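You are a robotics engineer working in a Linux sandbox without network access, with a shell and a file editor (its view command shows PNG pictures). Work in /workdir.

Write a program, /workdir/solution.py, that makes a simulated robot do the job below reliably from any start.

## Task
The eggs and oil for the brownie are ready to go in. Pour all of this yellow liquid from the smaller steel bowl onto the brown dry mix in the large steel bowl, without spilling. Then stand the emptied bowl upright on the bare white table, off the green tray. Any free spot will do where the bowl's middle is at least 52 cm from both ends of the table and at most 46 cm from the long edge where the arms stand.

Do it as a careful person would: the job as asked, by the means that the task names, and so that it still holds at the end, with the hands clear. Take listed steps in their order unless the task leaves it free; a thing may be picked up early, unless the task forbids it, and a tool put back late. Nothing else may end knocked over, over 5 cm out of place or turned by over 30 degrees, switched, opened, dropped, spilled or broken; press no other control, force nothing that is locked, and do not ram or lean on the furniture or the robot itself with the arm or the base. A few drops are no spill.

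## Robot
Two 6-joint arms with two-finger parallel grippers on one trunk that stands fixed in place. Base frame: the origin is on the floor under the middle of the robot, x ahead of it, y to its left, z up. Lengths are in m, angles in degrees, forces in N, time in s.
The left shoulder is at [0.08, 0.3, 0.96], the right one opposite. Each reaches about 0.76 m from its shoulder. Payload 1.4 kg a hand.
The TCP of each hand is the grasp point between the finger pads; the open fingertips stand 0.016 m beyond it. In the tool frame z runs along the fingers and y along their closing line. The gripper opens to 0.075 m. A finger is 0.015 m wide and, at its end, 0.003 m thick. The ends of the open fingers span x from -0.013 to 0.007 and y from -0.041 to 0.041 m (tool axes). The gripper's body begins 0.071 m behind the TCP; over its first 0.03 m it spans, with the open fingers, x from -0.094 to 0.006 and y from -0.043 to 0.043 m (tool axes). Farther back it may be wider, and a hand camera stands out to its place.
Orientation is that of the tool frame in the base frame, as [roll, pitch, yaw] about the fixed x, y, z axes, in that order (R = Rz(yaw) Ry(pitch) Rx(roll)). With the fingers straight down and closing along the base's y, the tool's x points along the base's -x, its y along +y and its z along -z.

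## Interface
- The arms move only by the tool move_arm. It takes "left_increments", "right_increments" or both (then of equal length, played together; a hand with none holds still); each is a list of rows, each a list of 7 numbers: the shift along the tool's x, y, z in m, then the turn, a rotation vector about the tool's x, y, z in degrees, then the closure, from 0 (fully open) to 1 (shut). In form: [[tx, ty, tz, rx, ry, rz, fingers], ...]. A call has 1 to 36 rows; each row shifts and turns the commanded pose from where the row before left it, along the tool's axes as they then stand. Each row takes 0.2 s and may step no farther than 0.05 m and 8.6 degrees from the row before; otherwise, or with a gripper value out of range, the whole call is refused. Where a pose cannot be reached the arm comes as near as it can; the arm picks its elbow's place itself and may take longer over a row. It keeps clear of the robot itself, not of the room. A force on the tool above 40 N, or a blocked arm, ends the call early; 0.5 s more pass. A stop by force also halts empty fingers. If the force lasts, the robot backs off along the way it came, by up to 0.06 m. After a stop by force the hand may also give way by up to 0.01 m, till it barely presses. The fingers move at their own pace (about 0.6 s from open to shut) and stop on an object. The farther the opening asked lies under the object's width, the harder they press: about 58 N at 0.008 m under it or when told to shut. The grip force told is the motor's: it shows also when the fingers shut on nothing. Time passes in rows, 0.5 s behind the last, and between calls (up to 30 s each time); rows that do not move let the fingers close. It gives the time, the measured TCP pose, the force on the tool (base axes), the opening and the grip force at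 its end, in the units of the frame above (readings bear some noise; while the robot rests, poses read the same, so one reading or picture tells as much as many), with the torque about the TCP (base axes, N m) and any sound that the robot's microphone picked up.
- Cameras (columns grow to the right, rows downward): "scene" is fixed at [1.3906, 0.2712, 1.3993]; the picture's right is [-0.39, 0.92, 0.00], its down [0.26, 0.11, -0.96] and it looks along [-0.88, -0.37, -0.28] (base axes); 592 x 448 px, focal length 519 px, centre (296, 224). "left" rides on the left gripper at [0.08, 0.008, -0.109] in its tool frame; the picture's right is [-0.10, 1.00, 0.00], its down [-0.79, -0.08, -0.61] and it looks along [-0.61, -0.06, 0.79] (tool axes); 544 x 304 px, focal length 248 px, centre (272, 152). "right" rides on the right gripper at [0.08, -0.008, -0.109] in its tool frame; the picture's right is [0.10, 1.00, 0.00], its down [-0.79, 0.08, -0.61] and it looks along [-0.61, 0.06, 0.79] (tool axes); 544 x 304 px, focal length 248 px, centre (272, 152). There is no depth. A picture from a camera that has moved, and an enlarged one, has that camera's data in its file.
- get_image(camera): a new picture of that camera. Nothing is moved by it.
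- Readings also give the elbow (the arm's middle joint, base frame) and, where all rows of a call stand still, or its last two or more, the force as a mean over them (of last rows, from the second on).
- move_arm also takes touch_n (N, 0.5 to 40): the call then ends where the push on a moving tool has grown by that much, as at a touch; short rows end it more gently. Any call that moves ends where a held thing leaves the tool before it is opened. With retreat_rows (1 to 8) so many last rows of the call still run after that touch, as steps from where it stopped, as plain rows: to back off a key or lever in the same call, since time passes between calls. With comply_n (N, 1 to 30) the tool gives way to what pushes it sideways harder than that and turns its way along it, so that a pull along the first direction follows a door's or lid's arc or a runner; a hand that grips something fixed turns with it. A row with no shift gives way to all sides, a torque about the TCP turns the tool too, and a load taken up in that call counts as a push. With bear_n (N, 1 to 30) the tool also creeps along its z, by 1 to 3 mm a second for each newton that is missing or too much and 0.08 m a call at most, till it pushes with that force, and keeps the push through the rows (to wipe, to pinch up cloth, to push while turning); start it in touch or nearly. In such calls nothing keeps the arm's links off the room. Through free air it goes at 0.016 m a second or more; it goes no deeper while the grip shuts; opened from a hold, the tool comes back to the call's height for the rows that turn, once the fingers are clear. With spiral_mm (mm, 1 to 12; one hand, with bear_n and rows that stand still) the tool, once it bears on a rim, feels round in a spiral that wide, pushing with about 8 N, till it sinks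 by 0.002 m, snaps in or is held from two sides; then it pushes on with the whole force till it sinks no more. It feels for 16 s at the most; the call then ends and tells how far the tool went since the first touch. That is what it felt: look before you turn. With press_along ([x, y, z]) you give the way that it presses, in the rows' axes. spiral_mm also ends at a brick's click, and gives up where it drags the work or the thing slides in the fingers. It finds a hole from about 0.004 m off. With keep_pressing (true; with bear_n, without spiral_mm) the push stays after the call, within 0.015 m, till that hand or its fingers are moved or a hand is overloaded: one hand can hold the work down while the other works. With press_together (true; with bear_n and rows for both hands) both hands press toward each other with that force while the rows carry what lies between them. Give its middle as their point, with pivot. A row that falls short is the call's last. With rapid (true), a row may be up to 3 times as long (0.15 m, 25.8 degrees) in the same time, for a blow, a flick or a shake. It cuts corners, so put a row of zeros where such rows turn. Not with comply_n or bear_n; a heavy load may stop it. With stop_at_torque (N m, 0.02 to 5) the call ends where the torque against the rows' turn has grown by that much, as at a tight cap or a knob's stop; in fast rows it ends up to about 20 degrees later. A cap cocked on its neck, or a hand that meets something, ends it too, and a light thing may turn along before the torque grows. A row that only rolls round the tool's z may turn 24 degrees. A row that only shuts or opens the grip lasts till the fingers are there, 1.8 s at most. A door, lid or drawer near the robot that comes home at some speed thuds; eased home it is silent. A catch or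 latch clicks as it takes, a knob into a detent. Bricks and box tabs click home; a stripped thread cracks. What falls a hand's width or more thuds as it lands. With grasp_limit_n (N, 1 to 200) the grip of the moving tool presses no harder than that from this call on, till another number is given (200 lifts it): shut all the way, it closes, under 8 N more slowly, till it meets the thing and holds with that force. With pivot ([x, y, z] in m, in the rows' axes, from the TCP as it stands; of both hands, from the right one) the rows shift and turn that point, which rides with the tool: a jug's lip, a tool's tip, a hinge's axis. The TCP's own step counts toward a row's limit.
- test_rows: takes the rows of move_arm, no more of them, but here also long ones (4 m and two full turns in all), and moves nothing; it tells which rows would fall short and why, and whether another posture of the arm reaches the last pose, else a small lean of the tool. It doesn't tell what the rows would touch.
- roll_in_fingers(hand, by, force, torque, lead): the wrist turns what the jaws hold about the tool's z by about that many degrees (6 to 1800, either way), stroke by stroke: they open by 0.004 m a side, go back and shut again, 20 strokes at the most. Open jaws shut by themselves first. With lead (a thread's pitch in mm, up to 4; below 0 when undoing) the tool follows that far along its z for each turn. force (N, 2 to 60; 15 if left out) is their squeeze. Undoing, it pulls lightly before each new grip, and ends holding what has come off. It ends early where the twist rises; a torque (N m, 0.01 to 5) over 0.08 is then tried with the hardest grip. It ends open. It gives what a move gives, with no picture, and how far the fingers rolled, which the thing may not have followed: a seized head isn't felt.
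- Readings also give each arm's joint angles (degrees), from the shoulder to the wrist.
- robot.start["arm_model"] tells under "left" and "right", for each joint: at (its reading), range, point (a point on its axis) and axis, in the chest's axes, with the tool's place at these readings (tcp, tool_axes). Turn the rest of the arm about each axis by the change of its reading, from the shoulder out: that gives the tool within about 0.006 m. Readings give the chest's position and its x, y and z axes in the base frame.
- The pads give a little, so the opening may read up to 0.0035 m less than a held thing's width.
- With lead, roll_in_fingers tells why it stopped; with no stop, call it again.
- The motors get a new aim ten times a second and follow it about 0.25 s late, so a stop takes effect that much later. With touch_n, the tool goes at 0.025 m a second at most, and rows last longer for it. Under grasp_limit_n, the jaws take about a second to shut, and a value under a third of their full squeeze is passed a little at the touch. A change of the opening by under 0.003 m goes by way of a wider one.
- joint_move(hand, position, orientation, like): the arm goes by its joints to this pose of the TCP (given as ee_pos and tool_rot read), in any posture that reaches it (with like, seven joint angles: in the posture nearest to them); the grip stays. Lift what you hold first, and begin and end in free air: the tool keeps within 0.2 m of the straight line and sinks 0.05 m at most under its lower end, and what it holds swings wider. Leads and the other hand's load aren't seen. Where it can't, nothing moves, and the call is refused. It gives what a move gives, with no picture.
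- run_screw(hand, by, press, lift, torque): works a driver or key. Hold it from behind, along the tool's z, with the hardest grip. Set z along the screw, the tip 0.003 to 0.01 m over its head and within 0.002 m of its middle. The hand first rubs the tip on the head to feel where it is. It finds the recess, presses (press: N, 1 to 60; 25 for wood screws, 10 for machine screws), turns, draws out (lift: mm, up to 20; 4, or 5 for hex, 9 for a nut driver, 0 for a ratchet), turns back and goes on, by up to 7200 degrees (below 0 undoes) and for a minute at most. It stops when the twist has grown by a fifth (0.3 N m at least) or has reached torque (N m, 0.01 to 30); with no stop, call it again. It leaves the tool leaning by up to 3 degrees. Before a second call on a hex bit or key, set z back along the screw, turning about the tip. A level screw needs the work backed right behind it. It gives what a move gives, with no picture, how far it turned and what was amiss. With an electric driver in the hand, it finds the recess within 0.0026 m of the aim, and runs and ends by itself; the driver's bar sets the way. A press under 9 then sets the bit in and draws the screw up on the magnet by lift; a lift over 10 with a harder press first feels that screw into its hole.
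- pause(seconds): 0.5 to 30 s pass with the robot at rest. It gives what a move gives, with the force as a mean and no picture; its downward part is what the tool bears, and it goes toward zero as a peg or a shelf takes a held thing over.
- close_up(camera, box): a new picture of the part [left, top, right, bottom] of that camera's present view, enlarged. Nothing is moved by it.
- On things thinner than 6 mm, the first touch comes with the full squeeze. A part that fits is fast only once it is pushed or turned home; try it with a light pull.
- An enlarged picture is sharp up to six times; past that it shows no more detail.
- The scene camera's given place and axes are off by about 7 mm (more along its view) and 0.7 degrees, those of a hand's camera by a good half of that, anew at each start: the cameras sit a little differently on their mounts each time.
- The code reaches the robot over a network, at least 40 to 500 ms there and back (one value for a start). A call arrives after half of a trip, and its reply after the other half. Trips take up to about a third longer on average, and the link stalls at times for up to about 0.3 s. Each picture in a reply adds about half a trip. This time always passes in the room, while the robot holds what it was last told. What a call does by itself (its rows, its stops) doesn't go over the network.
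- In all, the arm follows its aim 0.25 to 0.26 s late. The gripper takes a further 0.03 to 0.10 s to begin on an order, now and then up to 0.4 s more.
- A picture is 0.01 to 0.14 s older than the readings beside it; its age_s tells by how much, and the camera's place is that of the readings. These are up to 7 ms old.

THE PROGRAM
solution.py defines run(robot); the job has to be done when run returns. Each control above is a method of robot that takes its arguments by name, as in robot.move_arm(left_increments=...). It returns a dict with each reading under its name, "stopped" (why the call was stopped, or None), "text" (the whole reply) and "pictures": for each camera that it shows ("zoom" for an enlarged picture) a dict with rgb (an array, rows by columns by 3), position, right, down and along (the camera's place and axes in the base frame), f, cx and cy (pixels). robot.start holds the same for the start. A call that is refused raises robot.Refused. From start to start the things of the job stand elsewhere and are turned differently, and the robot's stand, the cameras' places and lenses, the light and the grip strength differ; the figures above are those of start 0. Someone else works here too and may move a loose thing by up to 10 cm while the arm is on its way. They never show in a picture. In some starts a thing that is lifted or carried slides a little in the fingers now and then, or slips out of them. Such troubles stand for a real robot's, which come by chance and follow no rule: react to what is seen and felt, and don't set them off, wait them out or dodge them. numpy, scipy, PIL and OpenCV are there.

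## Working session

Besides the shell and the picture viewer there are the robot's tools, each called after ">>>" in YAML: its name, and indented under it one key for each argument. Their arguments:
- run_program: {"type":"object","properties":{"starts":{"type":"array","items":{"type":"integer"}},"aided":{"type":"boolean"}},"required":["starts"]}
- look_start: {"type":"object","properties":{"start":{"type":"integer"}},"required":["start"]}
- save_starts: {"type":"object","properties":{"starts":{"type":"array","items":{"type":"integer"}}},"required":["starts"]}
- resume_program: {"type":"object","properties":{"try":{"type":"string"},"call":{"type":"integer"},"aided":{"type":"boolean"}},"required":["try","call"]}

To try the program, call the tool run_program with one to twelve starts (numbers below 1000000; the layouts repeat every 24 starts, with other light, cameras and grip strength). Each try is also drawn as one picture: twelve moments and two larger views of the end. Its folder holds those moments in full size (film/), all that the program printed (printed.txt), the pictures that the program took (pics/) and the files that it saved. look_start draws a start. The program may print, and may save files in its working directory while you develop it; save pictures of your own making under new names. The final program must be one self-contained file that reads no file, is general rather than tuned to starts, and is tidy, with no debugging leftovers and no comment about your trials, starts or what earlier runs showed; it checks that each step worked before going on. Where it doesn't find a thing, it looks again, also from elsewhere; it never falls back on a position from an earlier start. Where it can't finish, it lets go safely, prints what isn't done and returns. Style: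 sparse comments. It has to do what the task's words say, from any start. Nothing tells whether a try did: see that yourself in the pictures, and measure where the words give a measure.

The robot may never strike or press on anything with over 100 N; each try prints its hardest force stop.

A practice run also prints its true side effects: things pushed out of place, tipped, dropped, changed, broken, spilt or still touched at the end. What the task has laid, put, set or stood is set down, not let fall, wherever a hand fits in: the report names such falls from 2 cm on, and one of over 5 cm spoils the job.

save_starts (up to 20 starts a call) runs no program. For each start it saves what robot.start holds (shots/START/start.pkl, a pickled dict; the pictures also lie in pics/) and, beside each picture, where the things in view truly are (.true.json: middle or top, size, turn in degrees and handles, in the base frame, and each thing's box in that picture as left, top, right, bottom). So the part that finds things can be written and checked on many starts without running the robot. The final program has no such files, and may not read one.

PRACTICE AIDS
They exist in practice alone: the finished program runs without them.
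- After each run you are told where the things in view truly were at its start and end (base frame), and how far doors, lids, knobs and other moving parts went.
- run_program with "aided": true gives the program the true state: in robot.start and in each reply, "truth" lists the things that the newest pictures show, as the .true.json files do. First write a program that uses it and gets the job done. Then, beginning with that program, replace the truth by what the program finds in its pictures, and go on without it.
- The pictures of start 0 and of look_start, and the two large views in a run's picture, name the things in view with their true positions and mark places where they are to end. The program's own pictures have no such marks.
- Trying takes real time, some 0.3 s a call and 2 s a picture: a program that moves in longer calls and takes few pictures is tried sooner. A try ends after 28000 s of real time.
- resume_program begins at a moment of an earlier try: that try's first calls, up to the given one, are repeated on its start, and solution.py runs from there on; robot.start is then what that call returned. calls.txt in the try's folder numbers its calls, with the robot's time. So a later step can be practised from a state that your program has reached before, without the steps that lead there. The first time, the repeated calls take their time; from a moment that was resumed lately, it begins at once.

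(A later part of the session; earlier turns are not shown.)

View /tmp/a.png

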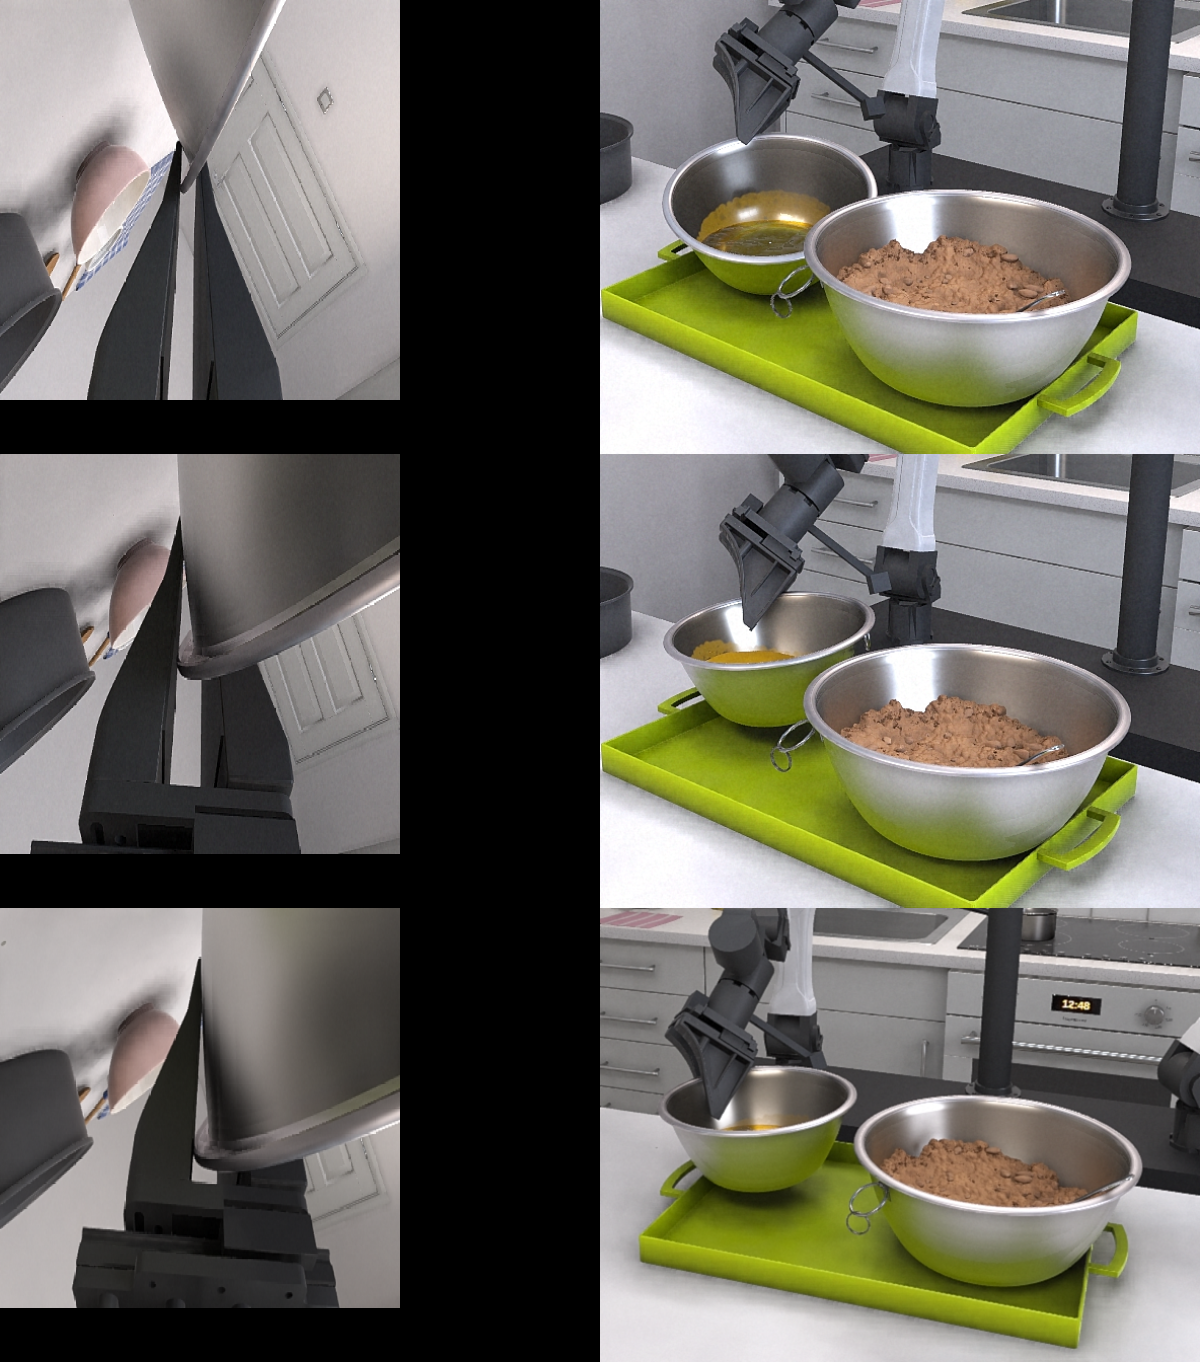

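```bash
cd /workdir/dev; ls; cat build.sh; cat p1_geom.py dbg.py p4_arm.py
```

```text
b1.py
build.sh
c3.pkl
common.py
dbg.py
exp1.py
exp2.py
exp3.py
exp4.py
exp_lib.py
exp_view.py
f.sh
g.sh
kin.py
lib.py
mkresume.py
old_p2.py
old_p3.py
old_p4.py
own.py
p1_geom.py
p2_vision.py
p3_table.py
p4_arm.py
p5_plan.py
p6_job.py
search.py
search2.py
show.py
spots.py
t1.py
t10.py
t2.py
t3.py
t4.py
t5.py
t6.py
t7.py
t8.py
t9.py
top.py
viewsearch.py
cd /workdir/dev && cat p1_geom.py dbg.py p2_vision.py p3_table.py p4_arm.py p5_plan.py p6_job.py > ../solution.py && python3 -c "exec(open('../solution.py').read())" && (python3 -m pyflakes ../solution.py 2>/dev/null; true)
"""Pours the liquid from the small steel bowl onto the dry mix and stands that bowl on the table."""
from collections import namedtuple
from contextlib import suppress
from copy import copy

import cv2
import numpy as np
from scipy import ndimage
from scipy.optimize import least_squares
from scipy.spatial import cKDTree
from scipy.spatial.transform import Rotation

X, Y, Z = np.eye(3)
inv = np.linalg.inv

TABLE_Z, TABLE_LENGTH, TABLE_WIDTH = 0.9, 1.85, 0.8
END_DISTANCE, EDGE_DISTANCE = 0.52, 0.46
TRAY_FLOOR, TRAY_HEIGHT, THING_HEIGHT = 0.004, 0.03, 0.08

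# A bowl's frame lies in the middle of its flange ring, z up. The profile is (depth below it, radius).
Bowl = namedtuple("Bowl", "radius flange height profile")
SMALL = Bowl(0.1046, 0.0049, 0.090,
             ((0.0, 0.1095), (0.008, 0.099), (0.03, 0.091), (0.06, 0.078), (0.08, 0.066), (0.09, 0.05)))
LARGE = Bowl(0.1345, 0.0055, 0.113,
             ((0.0, 0.14), (0.008, 0.129), (0.04, 0.118), (0.075, 0.102), (0.1, 0.086), (0.113, 0.065)))
FLANGE_HALF_HEIGHT = 0.002

# Doubts are standard deviations of a pose: three in metres, three in degrees.
SCENE_DOUBT = np.array([0.008] * 3 + [0.6] * 3)
HAND_DOUBT = np.array([0.008] * 3 + [3.0] * 3)
STANDING_DOUBT = np.array([0.03, 0.03, 0.0005, 0.1, 0.1, 0.01])
KNOWN_DOUBT = np.array([0.001] * 3 + [0.1] * 3)
# Spans bound a search for a pose, in the same units.
ANYWHERE = np.array([0.3, 0.55, 0.024, 0.5, 0.5, 0.01])
NEARBY = np.array([0.13, 0.13, 0.006, 1.5, 1.5, 0.01])
IN_HAND = np.array([0.035, 0.035, 0.035, 12, 12, 12])


class Trouble(Exception):
    """A step can't be carried out."""


class Upset(Trouble):
    """Something has changed, and the job has to be taken up anew."""


# ---------------------------------------------------------------- geometry

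def norm(v):
    return np.linalg.norm(v, axis=-1)


def unit(v):
    return v / np.maximum(norm(v), 1e-12)[..., None]


def frame(R=np.eye(3), p=(0, 0, 0)):
    R, p = np.asarray(R, float), np.asarray(p, float)
    T = np.zeros(np.broadcast_shapes(R.shape[:-2], p.shape[:-1]) + (4, 4))
    T[..., :3, :3], T[..., :3, 3], T[..., 3, 3] = R, p, 1
    return T


def shift(p):
    return frame(p=p)


def spin(axis, degrees, p=(0, 0, 0)):
    a = np.radians(degrees)
    R = np.zeros(np.shape(a) + (3, 3))
    i, j = (axis + 1) % 3, (axis + 2) % 3
    R[..., axis, axis] = 1
    R[..., i, i] = R[..., j, j] = np.cos(a)
    R[..., j, i], R[..., i, j] = np.sin(a), -np.sin(a)
    return frame(R, p)


def step(x):
    """The frame of a shift and a rotation vector in degrees."""
    x = np.asarray(x, float)
    return frame(Rotation.from_rotvec(x[..., 3:], degrees=True).as_matrix(), x[..., :3])


def between(A, B):
    D = inv(A) @ B
    return np.concatenate([D[..., :3, 3], Rotation.from_matrix(D[..., :3, :3]).as_rotvec(degrees=True)], -1)


def glide(A, B, n=8):
    return A @ step(np.linspace(0, 1, n + 1)[1:, None] * between(A, B))


def nudge(T, x):
    """T shifted along, and turned on the spot about, the base's axes."""
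    S = step(x)
    return frame(S[..., :3, :3] @ T[..., :3, :3], T[..., :3, 3] + S[..., :3, 3])


def carry(T, points):
    return points @ np.swapaxes(T[..., :3, :3], -1, -2) + T[..., None, :3, 3]


def circle(n):
    a = np.arange(n) * 2 * np.pi / n
    return np.stack([np.cos(a), np.sin(a), 0 * a], -1)


def tilt(T):
    return np.degrees(np.arccos(np.clip(T[..., 2, 2], -1, 1)))


def bearing(v):
    return np.degrees(np.arctan2(v[..., 1], v[..., 0]))


def wrap(degrees):
    return (degrees + 180) % 360 - 180


def segment_distance(p, a, b):
    u = np.clip(np.sum((p - a) * (b - a), -1) / np.sum((b - a) ** 2, -1), 0, 1)
    return norm(p - a - u[..., None] * (b - a))


import pickle, time
np.set_printoptions(precision=3, suppress=True, linewidth=200)
class DBG:
    log = []
    truth = {}
    n = 0
    w0 = time.time()
    dry = False
    off = np.zeros(3)
    t0 = time.process_time()
    @staticmethod
    def wrap(robot):
        class W:
            start = robot.start; Refused = robot.Refused
            def __getattr__(self, k):
                def f(**kw):
                    r = getattr(robot, k)(**kw); DBG.n += 1; DBG.note(r); return r
                return f
        DBG.keep('start', start=robot.start); DBG.note(robot.start)
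        return W()
    @staticmethod
    def note(r):
        for x in r.get('truth', []):
            o = DBG.truth.get(x['name'])
            if o and 'centre' in x and 'ring' not in x['name'] and x['name'] not in ('lid', 'fork', 'spoon') and not (x['name'].startswith('small') and DBG.holding) and norm(np.array(o['centre']) - x['centre']) > 0.004:
                print('  !! moved', DBG.n, x['name'], o['centre'], x['centre'], x.get('yaw'), x.get('tilt'))
            DBG.truth[x['name']] = x
            if x['name'] == 'cake tin': DBG.table = np.array(x['centre'][:2]) + [.105, .535]
    holding = False
    @staticmethod
    def say(*a):
        print(*[round(float(x), 3) if isinstance(x, (float, np.floating)) else x for x in a])
    @staticmethod
    def keep(kind, **kw):
        DBG.log.append(dict(kind=kind, n=DBG.n, **kw))
    @staticmethod
    def pack(v):
        return dict(rgb=v.rgb.astype('u1'), f=v.f, centre=v.centre, nominal=v.nominal, pose=v.pose)
    @staticmethod
    def survey(job, views):
        DBG.keep('survey', views=[DBG.pack(v) for v in views], small=job.small, large=job.large, scene=DBG.pack(job.scene))
        if 'large mixing bowl' in DBG.truth:
            DBG.off[:2] = (job.large[:2, 3] - DBG.truth['large mixing bowl']['centre'][:2] + job.small[:2, 3] - DBG.truth['small mixing bowl']['centre'][:2]) / 2
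    @staticmethod
    def err(bowl, T):
        t = DBG.truth.get('small mixing bowl' if bowl is SMALL else 'large mixing bowl')
        if not t: return ''
        return 'TRUE-this %s tilt %.0f/%.0f' % (((t['centre'] + DBG.off - (T @ [0, 0, -.044 if bowl is SMALL else -.056, 1])[:3]) * 1000).round(), t['tilt'], tilt(T))
    @staticmethod
    def held(job, least):
        print('      held', DBG.err(SMALL, job.small), 'room', job.arm.solve(job.arm.command)[1].round(), least.round())
    @staticmethod
    def draw(tag, views, bowls):
        DBG.keep('draw', tag=tag, views=[DBG.pack(v) for v in views], bowls=[(b is SMALL, T) for b, T in bowls], truth=dict(DBG.truth))
    @staticmethod
    def fit(job, tag, bowl, T, old, score, views):
        print('    ', DBG.n, tag, 'S' if bowl is SMALL else 'L', 'd', ((T - old)[:3, 3] * 1000).round(), tilt(inv(old) @ T).round(1), 'sc %.2f' % score, np.array([v.score(bowl, T) for v in views]).round(2), DBG.err(bowl, T))
        if bowl is SMALL: DBG.draw(tag, views, [(bowl, T), (LARGE, job.large)])
    @staticmethod
    def move(arm, n):
        r = arm.reply; M = arm.measured(); D = arm.tool()
        DBG.holding = 0.003 < arm.reading('width') < 0.03
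        DBG.keep('move', side=arm.side, q=arm.q.copy(), cmd=arm.command, meas=M, load=arm.load, load_at=arm.load_at, trim=arm.trim.copy(), reply={k: v for k, v in r.items() if k != 'pictures'})
        ex = [l for l in r['text'].split('\n') if not l.startswith(('left_', 'right_', 'chest', 'clock')) and 'joints allow' not in l]
        if arm.reading('width') > 0.001 or ex or r['stopped'] or arm.load:
            print('  ', DBG.n, arm.side[0], n, 't', r['clock'], '(%d)' % (time.time() - DBG.w0), 'e', ((M - D)[:3, 3] * 1000).round(), 'lag', arm.lag().round(1), 'ld %.1f/%d' % (arm.load, 1000 * norm((M - arm.command)[:3, 3])),
              'w', arm.reading('width'), round(arm.reading('finger_force')), r['stopped'] or '', ex or '')
    @staticmethod
    def own(job):
        DBG.keep('own', rgb=np.asarray(job.robot.close_up(camera=job.arm.side, box=[170, 100, 370, 300])['pictures']['zoom']['rgb'], 'u1'), t=job.arm.reply['clock'])
    @staticmethod
    def guard(f):
        def g():
            try: return f()
            except Exception:
                import traceback; print(traceback.format_exc()); return 'CRASH'
        return g
    @staticmethod
    def save():
        pickle.dump(DBG.log, open('log.pkl', 'wb'))
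        print('cpu', round(time.process_time() - DBG.t0))
        print(' ' * 2500)
# ---------------------------------------------------------------- arms

# Joints: base yaw, shoulder, elbow, wrist pitch, wrist yaw, roll.
LOWER, UPPER = np.array([[-148, -88, 20, -88, -88, -118], [148, 118, 175, 88, 88, 118]])
WRIST_BEND = 132  # of pitch and yaw together, beyond which the hand nears the forearm
STIFFNESS = np.array([80, 80, 80, 10, 10, 10])  # N m a radian
FRICTION = np.array([0.25, 0.4, 0.45, 0.35, 0.3, 0.2])  # degrees that a moving joint trails
SHOULDER, UPPER_ARM, FOREARM, WRIST = 0.02, 0.264, np.array([0.245, 0, 0.06]), 0.074
TOOL = spin(1, 90, [0.1663, 0, -0.044])
REST = np.array([0, -38, 92, 75, 0, 0.0])
OPENING = 0.075
CAMERA_BOX = np.array([[0.087, 0, -0.118]])


def hand_balls(closure):
    """Balls (x, y, z, radius) in the tool frame that cover the gripper and its camera."""
    half = OPENING * (1 - closure) / 2
    finger = [(-0.003, 0.002, 0.006, 0.012), (-0.02, 0.004, -0.028, 0.022),
              (-0.015, 0.015, -0.06, 0.025), (-0.07, 0.015, -0.06, 0.025)]
    return np.array([(x, side * (half + y), z, r) for x, y, z, r in finger for side in (-1, 1)]
                    + [(-0.044, 0, -0.1, 0.055), (-0.044, 0, -0.166, 0.055), (0.04, 0, -0.112, 0.015),
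                       (*CAMERA_BOX[0], 0.022)])


def joint_room(q):
    """Degrees left to the joints' limits, and to postures with the wrist over the base's axis."""
    upper, fore, hand = np.moveaxis(np.radians(np.cumsum(q[..., 1:4] - [0, 90, 0], -1)), -1, 0)
    out = (SHOULDER + UPPER_ARM * np.sin(upper) + FOREARM[0] * np.cos(fore) + FOREARM[2] * np.sin(fore)
           + WRIST * np.cos(hand))
    return np.minimum.reduce([np.minimum(q - LOWER, UPPER - q).min(-1), 400 * (out - 0.045),
                              WRIST_BEND - abs(q[..., 3]) - abs(q[..., 4])])


class Arm:
    def __init__(self, robot, side):
        self.robot, self.side, self.sign = robot, side, 1 if side == "left" else -1
        points = np.array(robot.start["arm_model"][side]["point"]) + robot.start["chest position"]
        self.base = np.array([*points[0, :2], points[1, 2]])
        self.reply = robot.start
        self.command = self.measured()
        self.camera = View(robot.start["pictures"][side])
        self.mount = inv(self.command) @ self.camera.nominal
        self.q = self.solve(self.command)[0]
        self.closure, self.load, self.load_at, self.trim = 0.0, 0.0, np.zeros(3), np.zeros(6)
        self.drift, self.skew = np.zeros(3), np.eye(4)

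    def reading(self, name):
        return self.reply[f"{self.side}_{name}"]

    def measured(self):
        return frame(Rotation.from_euler("xyz", self.reading("tool_rot"), degrees=True).as_matrix(),
                     self.reading("ee_pos"))

    def links(self, q):
        parts = [spin(2, q[..., 0], self.base), spin(1, q[..., 1], SHOULDER * X),
                 spin(1, q[..., 2] - 90, UPPER_ARM * Z), spin(1, q[..., 3], FOREARM),
                 spin(2, q[..., 4], WRIST * X), spin(0, q[..., 5]), TOOL]
        for k in range(1, 7):
            parts[k] = parts[k - 1] @ parts[k]
        return parts

    def tool(self, q=None):
        return self.links(self.q if q is None else q)[6]

    def solve(self, T):
        """Joint angles for tool poses, and the room left to the arm's limits, in degrees."""
        wrist = T @ inv(TOOL)
        w = wrist[..., :3, 3] - self.base
        yaw = bearing(w)
        M = spin(2, -yaw) @ wrist
        pitch = np.arctan2(-M[..., 2, 0], M[..., 0, 0])
        u, v = norm(w[..., :2]) - SHOULDER - WRIST * np.cos(pitch), w[..., 2] + WRIST * np.sin(pitch)
        d, a, b = np.hypot(u, v), UPPER_ARM, norm(FOREARM)
        upper = np.pi / 2 - np.arctan2(v, u) - np.arccos(np.clip((a * a + d * d - b * b) / (2 * a * d), -1, 1))
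        fore = (np.arccos(np.clip((b * b + d * d - a * a) / (2 * b * d), -1, 1)) - np.arctan2(v, u)
                + np.arctan2(FOREARM[2], FOREARM[0]))
        q = np.degrees(np.stack([np.radians(yaw), upper, fore - upper + np.pi / 2, pitch - fore,
                                 np.arcsin(np.clip(M[..., 1, 0], -1, 1)),
                                 np.arctan2(-M[..., 1, 2], M[..., 1, 1])], -1))
        return q, np.minimum(joint_room(q), 500 * (a + b - d))

    def posture(self, T):
        """Like solve, for the poses that the tool is truly to have."""
        return self.solve(shift(-self.drift) @ T @ inv(self.skew))

    def truly(self, T):
        return shift(self.drift) @ T @ self.skew

    def look(self, pose=None):
        return View(self.robot.get_image(camera=self.side)["pictures"][self.side], pose)

    def calibrate(self, view):
        """Learns from a corrected view how the true tool lies to the one that is read."""
        read, true = view.nominal @ inv(self.mount), view.pose @ inv(self.mount)
        self.drift, self.skew = (true - read)[:3, 3], frame(read[:3, :3].T @ true[:3, :3])

    def balls(self, q, closure=1.0):
        """Centres and radii of balls that cover the hand and the forearm."""
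        links, hand = self.links(q), hand_balls(closure)
        forearm = carry(links[2], np.linspace(0, 1, 5)[:, None] * FOREARM)
        return np.concatenate([carry(links[6], hand[:, :3]), forearm], -2), np.r_[hand[:, 3], [0.05] * 5]

    def self_gap(self, q):
        """The gap between the camera and its own arm, or between the arm and the trunk's post."""
        links = self.links(q)
        box = carry(links[6], CAMERA_BOX)[..., 0, :]
        shoulder, elbow, wrist = (links[k][..., :3, 3] for k in (1, 2, 3))
        own = np.minimum(segment_distance(box, shoulder, elbow), segment_distance(box, elbow, wrist)) - 0.06
        centres, radii = self.balls(q, 0.0)
        return np.minimum(own, (norm(centres[..., :2]) - radii).min(-1) - 0.04)

    def sag(self, q):
        """How far each joint yields, in degrees, to one newton of load."""
        links = self.links(q)
        at = carry(links[6], self.load_at[None])[..., 0, :]
        torque = [np.sum(np.cross(at - T[..., :3, 3], -Z) * T[..., :3, axis], -1)
                  for T, axis in zip(links, (2, 1, 1, 1, 2, 0))]
        return np.degrees(np.stack(torque, -1) / STIFFNESS)

    def lag(self):
        return self.q - self.solve(self.measured())[0]

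    def retrim(self):
        return np.clip(self.trim + 0.7 * self.lag(), -6, 6)

    def line(self, goal):
        return self.posture(glide(self.truly(self.tool()), goal))[0]

    def follow(self, path, speed=0.1, load=None, trim=None):
        """Moves through joint postures with soft starts and stops, leading the joints' sag and friction."""
        path = np.vstack([self.q, path])
        knots = np.linspace(0, 1, len(path))
        load = self.load if load is None else load
        loads = np.r_[self.load, load] if np.ndim(load) else self.load + knots * (load - self.load)
        trims = self.trim + knots[:, None] * (0 if trim is None else trim - self.trim)
        states = np.c_[path, trims, loads]

        def state(u):
            return np.stack([np.interp(u, knots, column) for column in states.T], -1)

        def command(s, lead=0.0):
            q = s[:, :6] + s[:, 6:12] - s[:, 12:] * self.sag(s[:, :6]) + lead * (1 + s[:, 12:] / 7)
            return self.tool(np.clip(q, LOWER + 1, UPPER - 1))

        u = np.linspace(0, 1, 400)
        poses = command(state(u))
        d = between(poses[:-1], poses[1:])
        length = np.r_[0, np.cumsum(np.maximum(norm(d[:, :3]), norm(d[:, 3:]) / 220) + 1e-9)]
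        rows = max(2, int(np.ceil(length[-1] / (0.2 * speed) * 1.35)))
        calls = -(-rows // (10 if loads.any() else 30))
        n = -(-rows // calls)
        pace = np.r_[np.minimum(1, 4 * np.minimum(np.arange(n) + 0.5, n - 0.5 - np.arange(n)) / n), 0]
        for k in range(calls):
            s = state(np.interp((k + np.cumsum(pace) / pace.sum()) / calls * length[-1], length, u))
            lead = FRICTION * np.tanh(np.diff(s[:, :6], axis=0, prepend=[self.q]) / 0.1)
            self.q, self.trim, self.load = s[-1, :6], s[-1, 6:12], s[-1, 12]
            self.send(command(s, lead))

    def send(self, poses):
        rows = []
        for A, B in zip([self.command, *poses], poses):
            d = between(A, B)
            parts = np.r_[[A], glide(A, B, 1 + int(max(norm(d[:3]) / 0.049, norm(d[3:]) / 8.5)))]
            rows += [row + [self.closure] for row in between(parts[:-1], parts[1:]).tolist()]
        held, self.command = self.holds() and self.closure == 1, poses[-1]
        try:
            self.reply = self.robot.move_arm(**{f"{self.side}_increments": rows})
            fault = self.reply["stopped"] or ("out of reach" in self.reply["text"] and "out of reach")
        except self.robot.Refused as refusal:
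            self.reply, fault = self.robot.pause(seconds=0.5), str(refusal)
        DBG.move(self, len(rows))  # DBG
        if not fault:
            return
        # The sag under a load can pass for a blocked arm.
        off = norm(between(self.measured(), self.tool())[:3])
        harmless = "force" not in fault and norm(self.reading("force")) < 20 and off < 0.07 and held == self.holds()
        if not harmless:
            self.q, self.trim, self.load = self.solve(self.measured())[0], np.zeros(6), self.load * self.holds()
            self.command = self.tool(self.q - self.load * self.sag(self.q))
        DBG.say("FAULT", fault, harmless)  # DBG
        if not self.anchor() or not harmless:
            raise Upset(f"the {self.side} arm stopped early ({fault})")

    def anchor(self):
        """Makes the commanded pose a known one again."""
        angles = Rotation.from_matrix(self.command[:3, :3]).as_euler("xyz", degrees=True)
        try:
            self.reply = self.robot.joint_move(hand=self.side, position=self.command[:3, 3].tolist(),
                                               orientation=angles.tolist())
            DBG.move(self, 0)  # DBG
            if not self.reply["stopped"]:
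                return True
        except self.robot.Refused:
            self.reply = self.robot.pause(seconds=0.5)
        self.q, self.trim = self.solve(self.measured())[0], np.zeros(6)
        self.command = self.tool(self.q - self.load * self.sag(self.q))
        return False

    def holds(self):
        return 0.001 < self.reading("width") < 0.03

    def settle(self):
        """Takes out what is left between the wanted and the measured posture."""
        self.follow([self.q], 0.03, trim=self.retrim())

    def grip(self, closure, rows=4):
        self.closure = closure
        self.send(np.array([self.command] * rows))

    def travel(self, goal, gap):
        """Takes the empty hand to a posture, on an arc that keeps the given gap function positive."""
        u = np.linspace(0, 1, 21)[1:, None]
        bows = np.random.default_rng(0).normal(size=(300, 1, 6)) * np.linspace(0, 30, 300)[:, None, None]
        paths = self.q + u * (goal - self.q) + 4 * u * (1 - u) * bows
        clear = np.minimum.reduce([gap(paths), self.self_gap(paths) + 0.01, joint_room(paths) / 200])
        best = (np.exp(-clear / 0.012).sum(1) + norm(bows[:, 0]) / 30).argmin()
        DBG.say("travel", self.side, clear[best].min(), clear[best, [0, -1]], bows[best, 0].round())  # DBG
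        self.follow(paths[best], 0.17)

    def shown(self, q, points):
        """The share of the points that the camera shows at the postures q."""
        return np.clip(unmasked(carry(inv(self.tool(q) @ self.mount), points), self.camera) / 0.08, 0, 1).mean(-1)

    def viewpoint(self, groups, near, gap):
        """A posture that shows the weighted groups of points past the shut fingers, from close to near."""
        middle = np.mean([points.mean(0) for points, _ in groups], 0)

        def posture(x):
            along = unit(middle + x[..., 3:6] - x[..., :3])
            right = unit(np.cross(along, Y))
            eye = frame(np.stack([right, np.cross(along, right), along], -1), x[..., :3]) @ spin(2, x[..., 6])
            return self.solve(eye @ inv(self.mount))

        def rate(x):
            q, room = posture(x)
            short = np.maximum(0, [0.003 * (8 - room), 0.03 - self.self_gap(q), 0.01 - gap(q)]).sum(0)
            return (sum(weight * self.shown(q, points) for points, weight in groups)
                    - norm((x[:, :3] - near) * [2, 2, 5]) - 60 * short)

        spread = np.array([0.07, 0.1, 0.06, 0.1, 0.1, 0, 30])
        x = np.random.default_rng(0).normal(size=(60000, 7)) * spread + [0.22, 0.8 * self.base[1], 1.35, 0, 0, 0, 0]
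        x[:, 6] = np.linspace(-180, 180, len(x))
        best, value = search(rate, x[posture(x)[1] > 3][:8000], spread / 3)
        DBG.say("viewpoint", self.side, best[:3], value, posture(best)[0].round())  # DBG
        return posture(best)[0]
```

```bash
cd /workdir/dev; cat p5_plan.py p6_job.py
```

```text
# ---------------------------------------------------------------- planning

AJAR = 0.25
SLANTS = (42, 54)
BACKED_OFF, INSPECT = shift(-0.092 * Z), spin(1, 26, -0.162 * Z)  # from the grasp, in the tool frame
POUR_ANGLES = np.linspace(22, 102, 9)
LIP_BACK, LIP_GAP = 0.03, 0.04

# The bowl's x axis points to the grasp; lip is the bearing from there to where the liquid leaves.
Pour = namedtuple("Pour", "lip first_heading last_heading")
Plan = namedtuple("Plan", "arm grasp pick pour spot")


def grasp_pose(slant):
    """The tool in the bowl's frame, pinching the wall under the flange and slanted along the rim."""
    wall, slant = spin(1, 30)[:3, :3], np.radians(slant)
    depth = 0.071 * np.cos(slant) - 0.011
    z, y = -wall[:, 2] * np.cos(slant) + Y * np.sin(slant), -np.sign(slant) * wall[:, 0]
    return frame(np.c_[np.cross(y, z), y, z], SMALL.radius * X + depth * (0.36 * np.tan(slant) * Y - wall[:, 2]))


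def pour_pose(large, pour, angle):
    """The small bowl tipped by angle, its lip near the large bowl's middle and all of it above that one's rim."""
    share = (angle - POUR_ANGLES[0]) / np.ptp(POUR_ANGLES)
    heading = pour.first_heading + share * (pour.last_heading - pour.first_heading)
    depth, radius = np.array(SMALL.profile).T
    a = np.radians(angle)[..., None]
    below = (depth * np.cos(a) - (radius[0] - radius) * np.sin(a)).max(-1)
    return (spin(2, heading, large[:3, 3] + (below + LIP_GAP)[..., None] * Z) @ spin(1, angle, -LIP_BACK * X)
            @ spin(2, -pour.lip, -radius[0] * X))


def raised(T, large):
    """The small bowl upright above T, high enough to pass over the large one."""
    turn = bearing(T[..., :3, 0] + np.cross(T[..., :3, 1], Z))
    return spin(2, turn, T[..., :3, 3] * [1, 1, 0] + (large[2, 3] + LIP_GAP + SMALL.height) * Z)


def bowl_gap(points, bowl, T, extra=0.0):
    offset = points - T[:3, 3]
    return block_gap(norm(offset[..., :2]) - bowl.profile[0][1], offset[..., 2] - extra)


def spot_room(table, large, points):
    return np.minimum(on_grid(table.room, points), norm(points[..., :2] - large[:2, 3]) - 0.25)


def arm_gap(arm, q, table, large):
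    centres, radii = arm.balls(q, AJAR)
    centres = centres + arm.drift
    return (np.minimum(table.gap(centres), bowl_gap(centres, LARGE, large, 0.03)) - radii).min(-1)


def make_plan(arms, table, small, large, pouring, shunned):
    """The arm, grasp, pour and spot that leave the most room to the joints' limits and to things around."""
    def strain(arm, tools):
        q, room = arm.posture(tools)
        cost = np.full(room.shape[:-1], np.inf)
        ok = room.min(-1) > 1
        gap = np.minimum(arm_gap(arm, q[ok], table, large), arm.self_gap(q[ok])).min(-1)
        cost[ok] = np.exp(-room[ok].min(-1) / 8) + np.where(gap > -0.015, 0.5 * np.exp(-gap / 0.01), np.inf)
        return cost

    def handling(T, grasp):
        return np.stack([T @ grasp, T @ grasp @ BACKED_OFF, raised(T, large) @ grasp], -3)

    turns = np.arange(-180, 180, 10)
    picks = small @ spin(2, turns)
    shun = sum(np.exp(-(wrap(bearing(picks[:, :3, 0]) - a) / 15) ** 2) for a in shunned)
    cells = GRID[::3, ::3].reshape(-1, 3)
    room = spot_room(table, large, cells)
    if room.max() <= 0:
        raise Trouble("no free spot was seen on the table")
    side = 1 if small[1, 3] < large[1, 3] else -1
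    lips, first, swing = (v.reshape(-1, 1) for v in np.meshgrid(-side * np.arange(90, 166, 15), turns, turns[13:24]))
    pours = Pour(lips, first, first + swing)
    tipped = pour_pose(large, pours, POUR_ANGLES[::2])
    options = []
    for arm in arms:
        crowding = 2 * np.exp(-room / 0.012) + 0.3 * norm(cells - arm.base) ** 2
        usable = np.flatnonzero(room > 0)
        usable = usable[np.argsort(crowding[usable])[:400]]
        spots = spin(2, turns, cells[usable, None] + SMALL.height * Z).reshape(-1, 4, 4)
        for slant in SLANTS:
            grasp = grasp_pose(side * slant)
            costs = [strain(arm, np.concatenate([handling(picks, grasp), picks[:, None] @ grasp @ INSPECT], 1)) + shun,
                     strain(arm, tipped @ grasp) + abs(swing[:, 0]) / 2000,
                     strain(arm, handling(spots, grasp)) + np.repeat(crowding[usable], len(turns))]
            i, j, k = (cost.argmin() for cost in costs)
            pour = Pour(*(v[j, 0] for v in pours)) if pouring else None
            total = costs[0][i] + costs[2][k] + (costs[1][j] if pouring else 0)
            DBG.say("option", arm.side, slant, np.array([c.min() for c in costs]), bearing(picks[i, :3, 0]).round(), np.array(pour or 0), spots[k, :2, 3], bearing(spots[k, :3, 0]).round(), spot_room(table, large, spots[k, :3, 3]))  # DBG
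            options.append((total, Plan(arm, grasp, picks[i], pour, spots[k])))
    total, plan = min(options, key=lambda option: option[0])
    if not np.isfinite(total):
        raise Trouble("neither arm can reach through the whole job")
    return plan


# ---------------------------------------------------------------- the job

FULL_WEIGHT, EMPTY_WEIGHT = 5.7, 2.3
MOVED = 0.012
ATTEMPTS = 6


def aloft(arm):
    """A gap function that keeps an arm on its own side, and high or behind the table."""
    def gap(q):
        centres, radii = arm.balls(q)
        x, y, z = np.moveaxis(centres, -1, 0)
        return (np.minimum(np.maximum(z - TABLE_Z - 0.23, 0.25 - x), arm.sign * y - 0.03) - radii).min(-1)
    return gap


def yellow_share(view, T):
    """The share of the small bowl's lower inside that shows yellow, or NaN if it can't be seen."""
    points = np.vstack([k * r * circle(24) - d * Z for d, r in SMALL.profile[-2:] for k in (0.3, 0.6, 0.9)])
    eye = (inv(T) @ view.pose)[:3, 3]
    crossing = points + (eye - points) * (points[:, 2:] / (points[:, 2:] - eye[2]))
    rgb = sample(view.rgb, view.project(carry(T, points)))
    seen = (eye[2] > 0) & (norm(crossing) < SMALL.radius - 2 * SMALL.flange) & np.isfinite(rgb[:, 0])
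    seen &= unmasked(carry(inv(view.pose) @ T, points), view) > 0
    return is_yellow(rgb[seen]).mean() if seen.sum() > 20 else np.nan


class Job:
    def __init__(self, robot):
        self.robot = robot
        self.arms = [Arm(robot, "right"), Arm(robot, "left")]
        self.arm, self.watcher = self.arms
        self.scene = self.eye = self.table = self.small = self.large = self.home = None
        self.hold = None  # the tool in the frame of the bowl, while it's held
        self.poured = self.at_bowl = False
        self.shunned = []

    def bowls(self):
        return [(SMALL, self.small), (LARGE, self.large)]

    def zoom(self):
        uv = self.scene.project(np.vstack([ring(*item) for item in self.bowls()]))
        size = np.array(self.scene.rgb.shape[1::-1])
        low = np.clip(uv.min(0) - 35, 0, size - 100)
        high = np.clip(uv.max(0) + 35, low + 100, size)
        reply = self.robot.close_up(camera="scene", box=[*low.tolist(), *high.tolist()])
        return View(reply["pictures"]["zoom"], self.scene.pose)

    def rise(self):
        for arm in self.arms:
            lift = TABLE_Z + 0.12 - arm.command[2, 3]
            if lift > 0.02:
                arm.follow(arm.line(shift([-0.02, 0, lift]) @ arm.command))
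            arm.closure = 1.0
            arm.follow([REST], 0.17)

    def find_bowls(self):
        """Finds both bowls in the scene camera and from both hands. Gives the hands' views."""
        def best(views, bowl):
            return max((seek([view], bowl, standing(bowl, (0.58, 0)), ANYWHERE) for view in views),
                       key=lambda found: found[1])

        views, found = [], False
        for aside in (0.0, 0.0, 0.15, -0.15):
            if not found:
                self.scene = View(self.robot.get_image(camera="scene")["pictures"]["scene"])
                (self.small, _), (self.large, sure) = (best([self.scene] + views, bowl) for bowl in (SMALL, LARGE))
            DBG.say("scene", self.small[:3, 3], _, self.large[:3, 3], sure)  # DBG
            guess, rims = self.small, [(ring(*item), 1) for item in self.bowls()]
            views = []
            for arm in self.arms:
                outermost = max((arm.sign * points[:, 1]).max() for points, _ in rims)
                zone = np.array([0.47, arm.sign * min(outermost + 0.11, 0.42), TABLE_Z])
                groups = rims + [(np.r_[zone + 0.17 * circle(10), zone + 0.08 * circle(10)], 3)]
                gap = aloft(arm)
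                arm.travel(arm.viewpoint(groups, zone + [0, arm.sign * aside, 0.45], gap), gap)
                views.append(arm.look())
            if sure < 0.6:
                self.large = best(views, LARGE)[0]
            self.large = standing(LARGE, self.large[:2, 3])
            for view in views:
                aim(view, [(LARGE, self.large)])
            self.small = standing(SMALL, best(views, SMALL)[0][:2, 3])
            cameras = [(view, view.nominal, HAND_DOUBT) for view in views]
            cameras.append((self.zoom(), self.scene.nominal, SCENE_DOUBT))
            for view, _, doubt in cameras:
                aim(view, self.bowls(), 1.5 * doubt)
            self.small, self.large = adjust(cameras, [(*item, STANDING_DOUBT) for item in self.bowls()])
            self.scene.pose = cameras[2][0].pose
            scores = np.array([[view.score(*item) for view, _, _ in cameras] for item in self.bowls()])
            DBG.say("found", self.small[:3, 3], self.large[:3, 3], scores.ravel())  # DBG
            found = np.median(scores, 1).min() > 0.45
            if found and norm((self.small - guess)[:3, 3]) < 0.08:
                return views
        raise Trouble("the two steel bowls weren't found")

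    def sweep(self, arm, view):
        """Swings the arm outward about its base alone, so that the view's correction holds for the new views."""
        postures = arm.q + arm.sign * np.arange(0, 150, 5)[:, None] * np.eye(6)[0]
        end = np.array([[x, arm.sign * y, TABLE_Z] for x in np.arange(0.25, 1, 0.1) for y in (0.5, 0.7, 0.9, 1.1)])
        free = np.minimum.accumulate(arm.self_gap(postures)) > 0.015
        last = (free * arm.shown(postures, end)).argmax()
        views = []
        for q in postures[[last // 2, last]]:
            arm.follow([q], 0.17)
            views.append(arm.look())
            views[-1].pose = views[-1].nominal @ inv(view.nominal) @ view.pose
        return views

    def survey(self):
        views = self.find_bowls()
        for arm, view in zip(self.arms, views):
            arm.calibrate(view)
        if not self.poured:
            views += [more for arm, view in zip(self.arms, views) for more in self.sweep(arm, view)]
            DBG.survey(self, views)  # DBG
            self.table = Table(views, self.bowls())

    def route(self, plan):
        """The poses that the small bowl passes."""
        stops = [plan.pick, raised(plan.pick, self.large), raised(plan.spot, self.large), plan.spot]
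        if plan.pour:
            tipped = pour_pose(self.large, plan.pour, POUR_ANGLES)
            stops[2:2] = tipped[[0, 4, 8, 0]]
        return np.concatenate([stops[:1]] + [glide(A, B, 4) for A, B in zip(stops, stops[1:])])

    def post_watcher(self, plan):
        """Sets the free hand where it sees the work and is out of its way."""
        arm, watcher = self.arm, self.watcher
        route = self.route(plan)
        tools = np.concatenate([route @ plan.grasp, route[[0, -1]] @ plan.grasp @ INSPECT])
        swept = cKDTree(np.vstack([*arm.balls(arm.posture(tools)[0])[0], *carry(route, 0.07 * circle(8))]))

        def gap(q):
            centres, radii = watcher.balls(q)
            return np.minimum(aloft(watcher)(q), (swept.query(centres)[0] - radii).min(-1) - 0.08)

        groups = [(ring(LARGE, self.large), 2), (ring(SMALL, plan.pick), 2), (ring(SMALL, plan.spot), 1),
                  (ring(SMALL, route[::2]).reshape(-1, 3), 3)]
        near = (self.large[:3, 3] + plan.pick[:3, 3]) / 2 + 0.45 * Z
        watcher.travel(watcher.viewpoint(groups, near, gap), aloft(watcher))
        view = watcher.look()
        aim(view, self.bowls())
        adjust([(view, view.nominal, HAND_DOUBT)], [(*item, KNOWN_DOUBT) for item in self.bowls()])
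        self.eye = view.pose
        DBG.say("watcher", *[view.score(*item) for item in self.bowls()], np.array([watcher.shown(watcher.q, g) for g, _ in groups]))  # DBG
        if min(view.score(*item) for item in self.bowls()) < 0.3:
            raise Upset("a bowl is no longer where it stood")

    def watch(self):
        return [self.watcher.look(self.eye), self.zoom()]

    def refresh(self):
        """Finds the standing bowls again. Gives how far they lie from where they were thought to be."""
        views, moved = self.watch(), 0.0
        found = []
        for bowl, T in self.bowls():
            new, score = locate(views, bowl, T, NEARBY)
            DBG.fit(self, "refresh", bowl, new, T, score, views)  # DBG
            if score < 0.3:
                raise Upset("a bowl is no longer where it stood")
            found.append(frame(T[:3, :3], new[:3, 3]))
            moved = max(moved, norm((new - T)[:3, 3]))
        if moved > MOVED:
            self.small, self.large = found
        return moved

    def gap(self, q):
        """The room round the empty working hand."""
        (centres, radii), (others, other_radii) = self.arm.balls(q, AJAR), self.watcher.balls(self.watcher.q)
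        apart = np.minimum((norm(centres[..., None, :] - others) - other_radii).min(-1) - 0.02,
                           bowl_gap(centres + self.arm.drift, SMALL, self.small))
        return np.minimum(arm_gap(self.arm, q, self.table, self.large), (apart - radii).min(-1))

    def confirm(self):
        if self.refresh() > MOVED:
            raise Upset("a bowl was moved")

    def approach(self, plan):
        arm, target = self.arm, plan.pick @ plan.grasp
        self.small = self.home = plan.pick
        arm.closure = AJAR
        arm.travel(arm.posture(target @ INSPECT)[0], self.gap)
        view = arm.look()
        self.confirm()
        aim(view, self.bowls())
        adjust([(view, view.nominal, HAND_DOUBT)], [(SMALL, self.small, KNOWN_DOUBT / 3),
                                                     (LARGE, self.large, 3 * KNOWN_DOUBT)])
        DBG.draw("inspect", [view], self.bowls())  # DBG
        if view.score(SMALL, self.small) < 0.35:
            self.shunned.append(bearing(plan.pick[:3, 0]))
            raise Upset("the hand doesn't see the rim")
        arm.calibrate(view)
        DBG.say("inspect", arm.drift, between(np.eye(4), arm.skew)[3:].round(1), *[view.score(*item) for item in self.bowls()])  # DBG
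        self.at_bowl = True
        arm.follow(arm.line(target @ BACKED_OFF), 0.08)
        self.confirm()
        self.shunned.append(bearing(plan.pick[:3, 0]))
        arm.follow(arm.line(target), 0.05, trim=arm.retrim())
        arm.settle()
        self.confirm()

    def lift(self, plan):
        arm = self.arm
        arm.grip(1.0, 6)
        if not 0.009 < arm.reading("width") < 0.018:
            raise Upset("the fingers missed the rim")
        self.shunned.pop()
        self.hold = plan.grasp
        arm.load_at = (inv(plan.grasp) @ [0, 0, -0.06, 1])[:3]
        weight = EMPTY_WEIGHT if self.poured else FULL_WEIGHT
        away = unit((self.small - self.large)[:3, 3] * [1, 1, 0])
        rise = np.array([0.002, 0.008, 0.016, 0.03])
        self.bring(shift(rise[:, None] * (Z + 0.6 * away)) @ self.small, 0.04, weight * np.array([0.6, 1, 1, 1]))
        if tilt(self.gauge()) > 15:
            raise Upset("the bowl hangs askew in the fingers")
        self.bring(glide(self.small, raised(self.small, self.large)), 0.07)

    def bring(self, poses, speed, weight=None):
        """Carries the held bowl through the poses."""
        arm = self.arm
        path, room = arm.posture(poses @ self.hold)
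        if room.min() < -12:
            raise Upset("the way is out of reach")
        arm.follow(path, speed, weight, np.zeros(6))
        self.small = poses[-1]
        DBG.held(self, room.min())  # DBG
        if arm.reading("width") < 0.009:
            raise Upset("the bowl slipped in the fingers")

    def gauge(self, views=None):
        """Measures how the bowl hangs in the fingers, if a camera sees into it. Gives its pose."""
        views = views or self.watch()
        tool = self.arm.truly(self.arm.measured())
        T = tool @ inv(self.hold)
        DBG.own(self)  # DBG
        if max(unit((inv(T) @ view.pose)[:3, 3])[2] for view in views) > 0.3:
            T, score = locate(views, SMALL, T, IN_HAND)
            DBG.fit(self, "gauge", SMALL, T, tool @ inv(self.hold), score, views)  # DBG
            hold = inv(T) @ tool
            hold = spin(2, bearing(self.hold[:3, 3]) - bearing(hold[:3, 3])) @ hold
            if score > 0.55 and norm((hold - grasp_pose(45))[[0, 2], 3]) < 0.025:
                self.hold = hold
        DBG.say("      hold", self.hold[:3, 3], self.hold[2, :3], "yellow", *[yellow_share(v, T) for v in views])  # DBG
        return tool @ inv(self.hold)

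    def track_large(self, views):
        T, score = locate(views, LARGE, self.large, NEARBY)
        DBG.fit(self, "track", LARGE, T, self.large, score, views)  # DBG
        if score < 0.3:
            raise Upset("the large bowl is no longer where it stood")
        self.large = standing(LARGE, T[:2, 3])

    def pour(self, pour):
        def poses(angles):
            return pour_pose(self.large, pour, angles)

        views = self.watch()
        self.gauge(views)
        self.track_large(views)
        self.bring(glide(self.small, poses(POUR_ANGLES)[0]), 0.06)
        for _ in range(3):
            for angles, speed in zip(np.split(POUR_ANGLES, [3, 6]), (0.04, 0.03, 0.05)):
                self.gauge()
                if DBG.dry: return  # DBG
                weights = np.minimum(np.interp(angles, [40, 80], [FULL_WEIGHT, EMPTY_WEIGHT]), self.arm.load)
                self.bring(poses(angles), speed, weights)
            for _ in range(4):
                self.arm.grip(1.0, 8)
            self.bring(poses(POUR_ANGLES[::-1]), 0.14)
            views = self.watch()
            T = self.gauge(views)
            if not any(yellow_share(view, T) > 0.25 for view in views):
                self.poured = True
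                return
        raise Trouble("liquid stays in the small bowl")

    def set_down(self, spot):
        self.bring(glide(self.small, raised(spot, self.large)), 0.14 if self.poured else 0.07)
        self.gauge()
        self.bring(glide(self.small, shift(0.05 * Z) @ spot), 0.07)
        self.gauge()
        for _ in range(3):
            self.bring(glide(self.small, shift(0.004 * Z) @ spot), 0.04)
            self.bring(glide(self.small, shift(-0.004 * Z) @ spot), 0.03, 0.0)
            T = self.gauge()
            if T[2, 3] < spot[2, 3] + 0.012 and tilt(T) < 7:
                self.small, self.hold = spot, None
                return
        raise Upset("the bowl doesn't come to stand")

    def let_go(self):
        arm = self.arm
        self.hold, self.at_bowl = None, False
        arm.grip(AJAR, 5)
        here = arm.truly(arm.tool())
        back = here @ BACKED_OFF
        arm.follow(arm.posture(np.r_[glide(here, back), glide(back, shift(0.07 * Z) @ back)])[0], 0.08, 0.0, np.zeros(6))

    def withdraw(self):
        """Stands a bowl that is still held where it came from, and takes the hand away."""
        arm = self.arm
        if self.hold is not None and arm.holds():
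            T = self.gauge()
            self.bring(glide(T, raised(T, self.large)), 0.06, EMPTY_WEIGHT if self.poured else FULL_WEIGHT)
            self.set_down(self.home)
        if self.at_bowl:
            self.let_go()
        if arm.closure < 1:
            arm.travel(REST, self.gap)
            arm.closure = 1.0

    def placed(self):
        return self.poured and spot_room(self.table, self.large, self.small[:3, 3]) > -0.012

    def attempt(self):
        self.survey()
        if self.placed():
            return
        plan = make_plan(self.arms, self.table, self.small, self.large, not self.poured, self.shunned)
        self.arm, self.watcher = sorted(self.arms, key=lambda arm: arm is not plan.arm)
        self.post_watcher(plan)
        self.approach(plan)
        self.lift(plan)
        if plan.pour:
            self.pour(plan.pour)
        self.set_down(plan.spot)
        self.withdraw()
        self.refresh()
        DBG.say("placed", self.small[:3, 3], spot_room(self.table, self.large, self.small[:3, 3]))  # DBG
        if DBG.dry: return  # DBG
        if not self.placed():
            raise Upset("the bowl stands off the free spot")

    def work(self):
        """Gives None when the job is done, else what kept it from being done."""
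        self.rise()
        for _ in range(ATTEMPTS):
            try:
                self.withdraw()
                return self.attempt()
            except Trouble as trouble:
                last = trouble
                if not isinstance(trouble, Upset):
                    break
                print(f"Taking the job up anew: {trouble}.")
                if DBG.dry and self.hold is not None: return trouble  # DBG
        for _ in range(2):
            with suppress(Trouble):
                self.withdraw()
        return last


def run(robot):
    robot = DBG.wrap(robot)  # DBG
    job = Job(robot)
    job.work = DBG.guard(job.work)  # DBG
    trouble = job.work()
    if trouble:
        undone = "the emptied bowl isn't stood on the table" if job.poured else "the liquid isn't poured"
        print(f"Not done: {undone}, because {trouble}.")
    DBG.save()  # DBG
```

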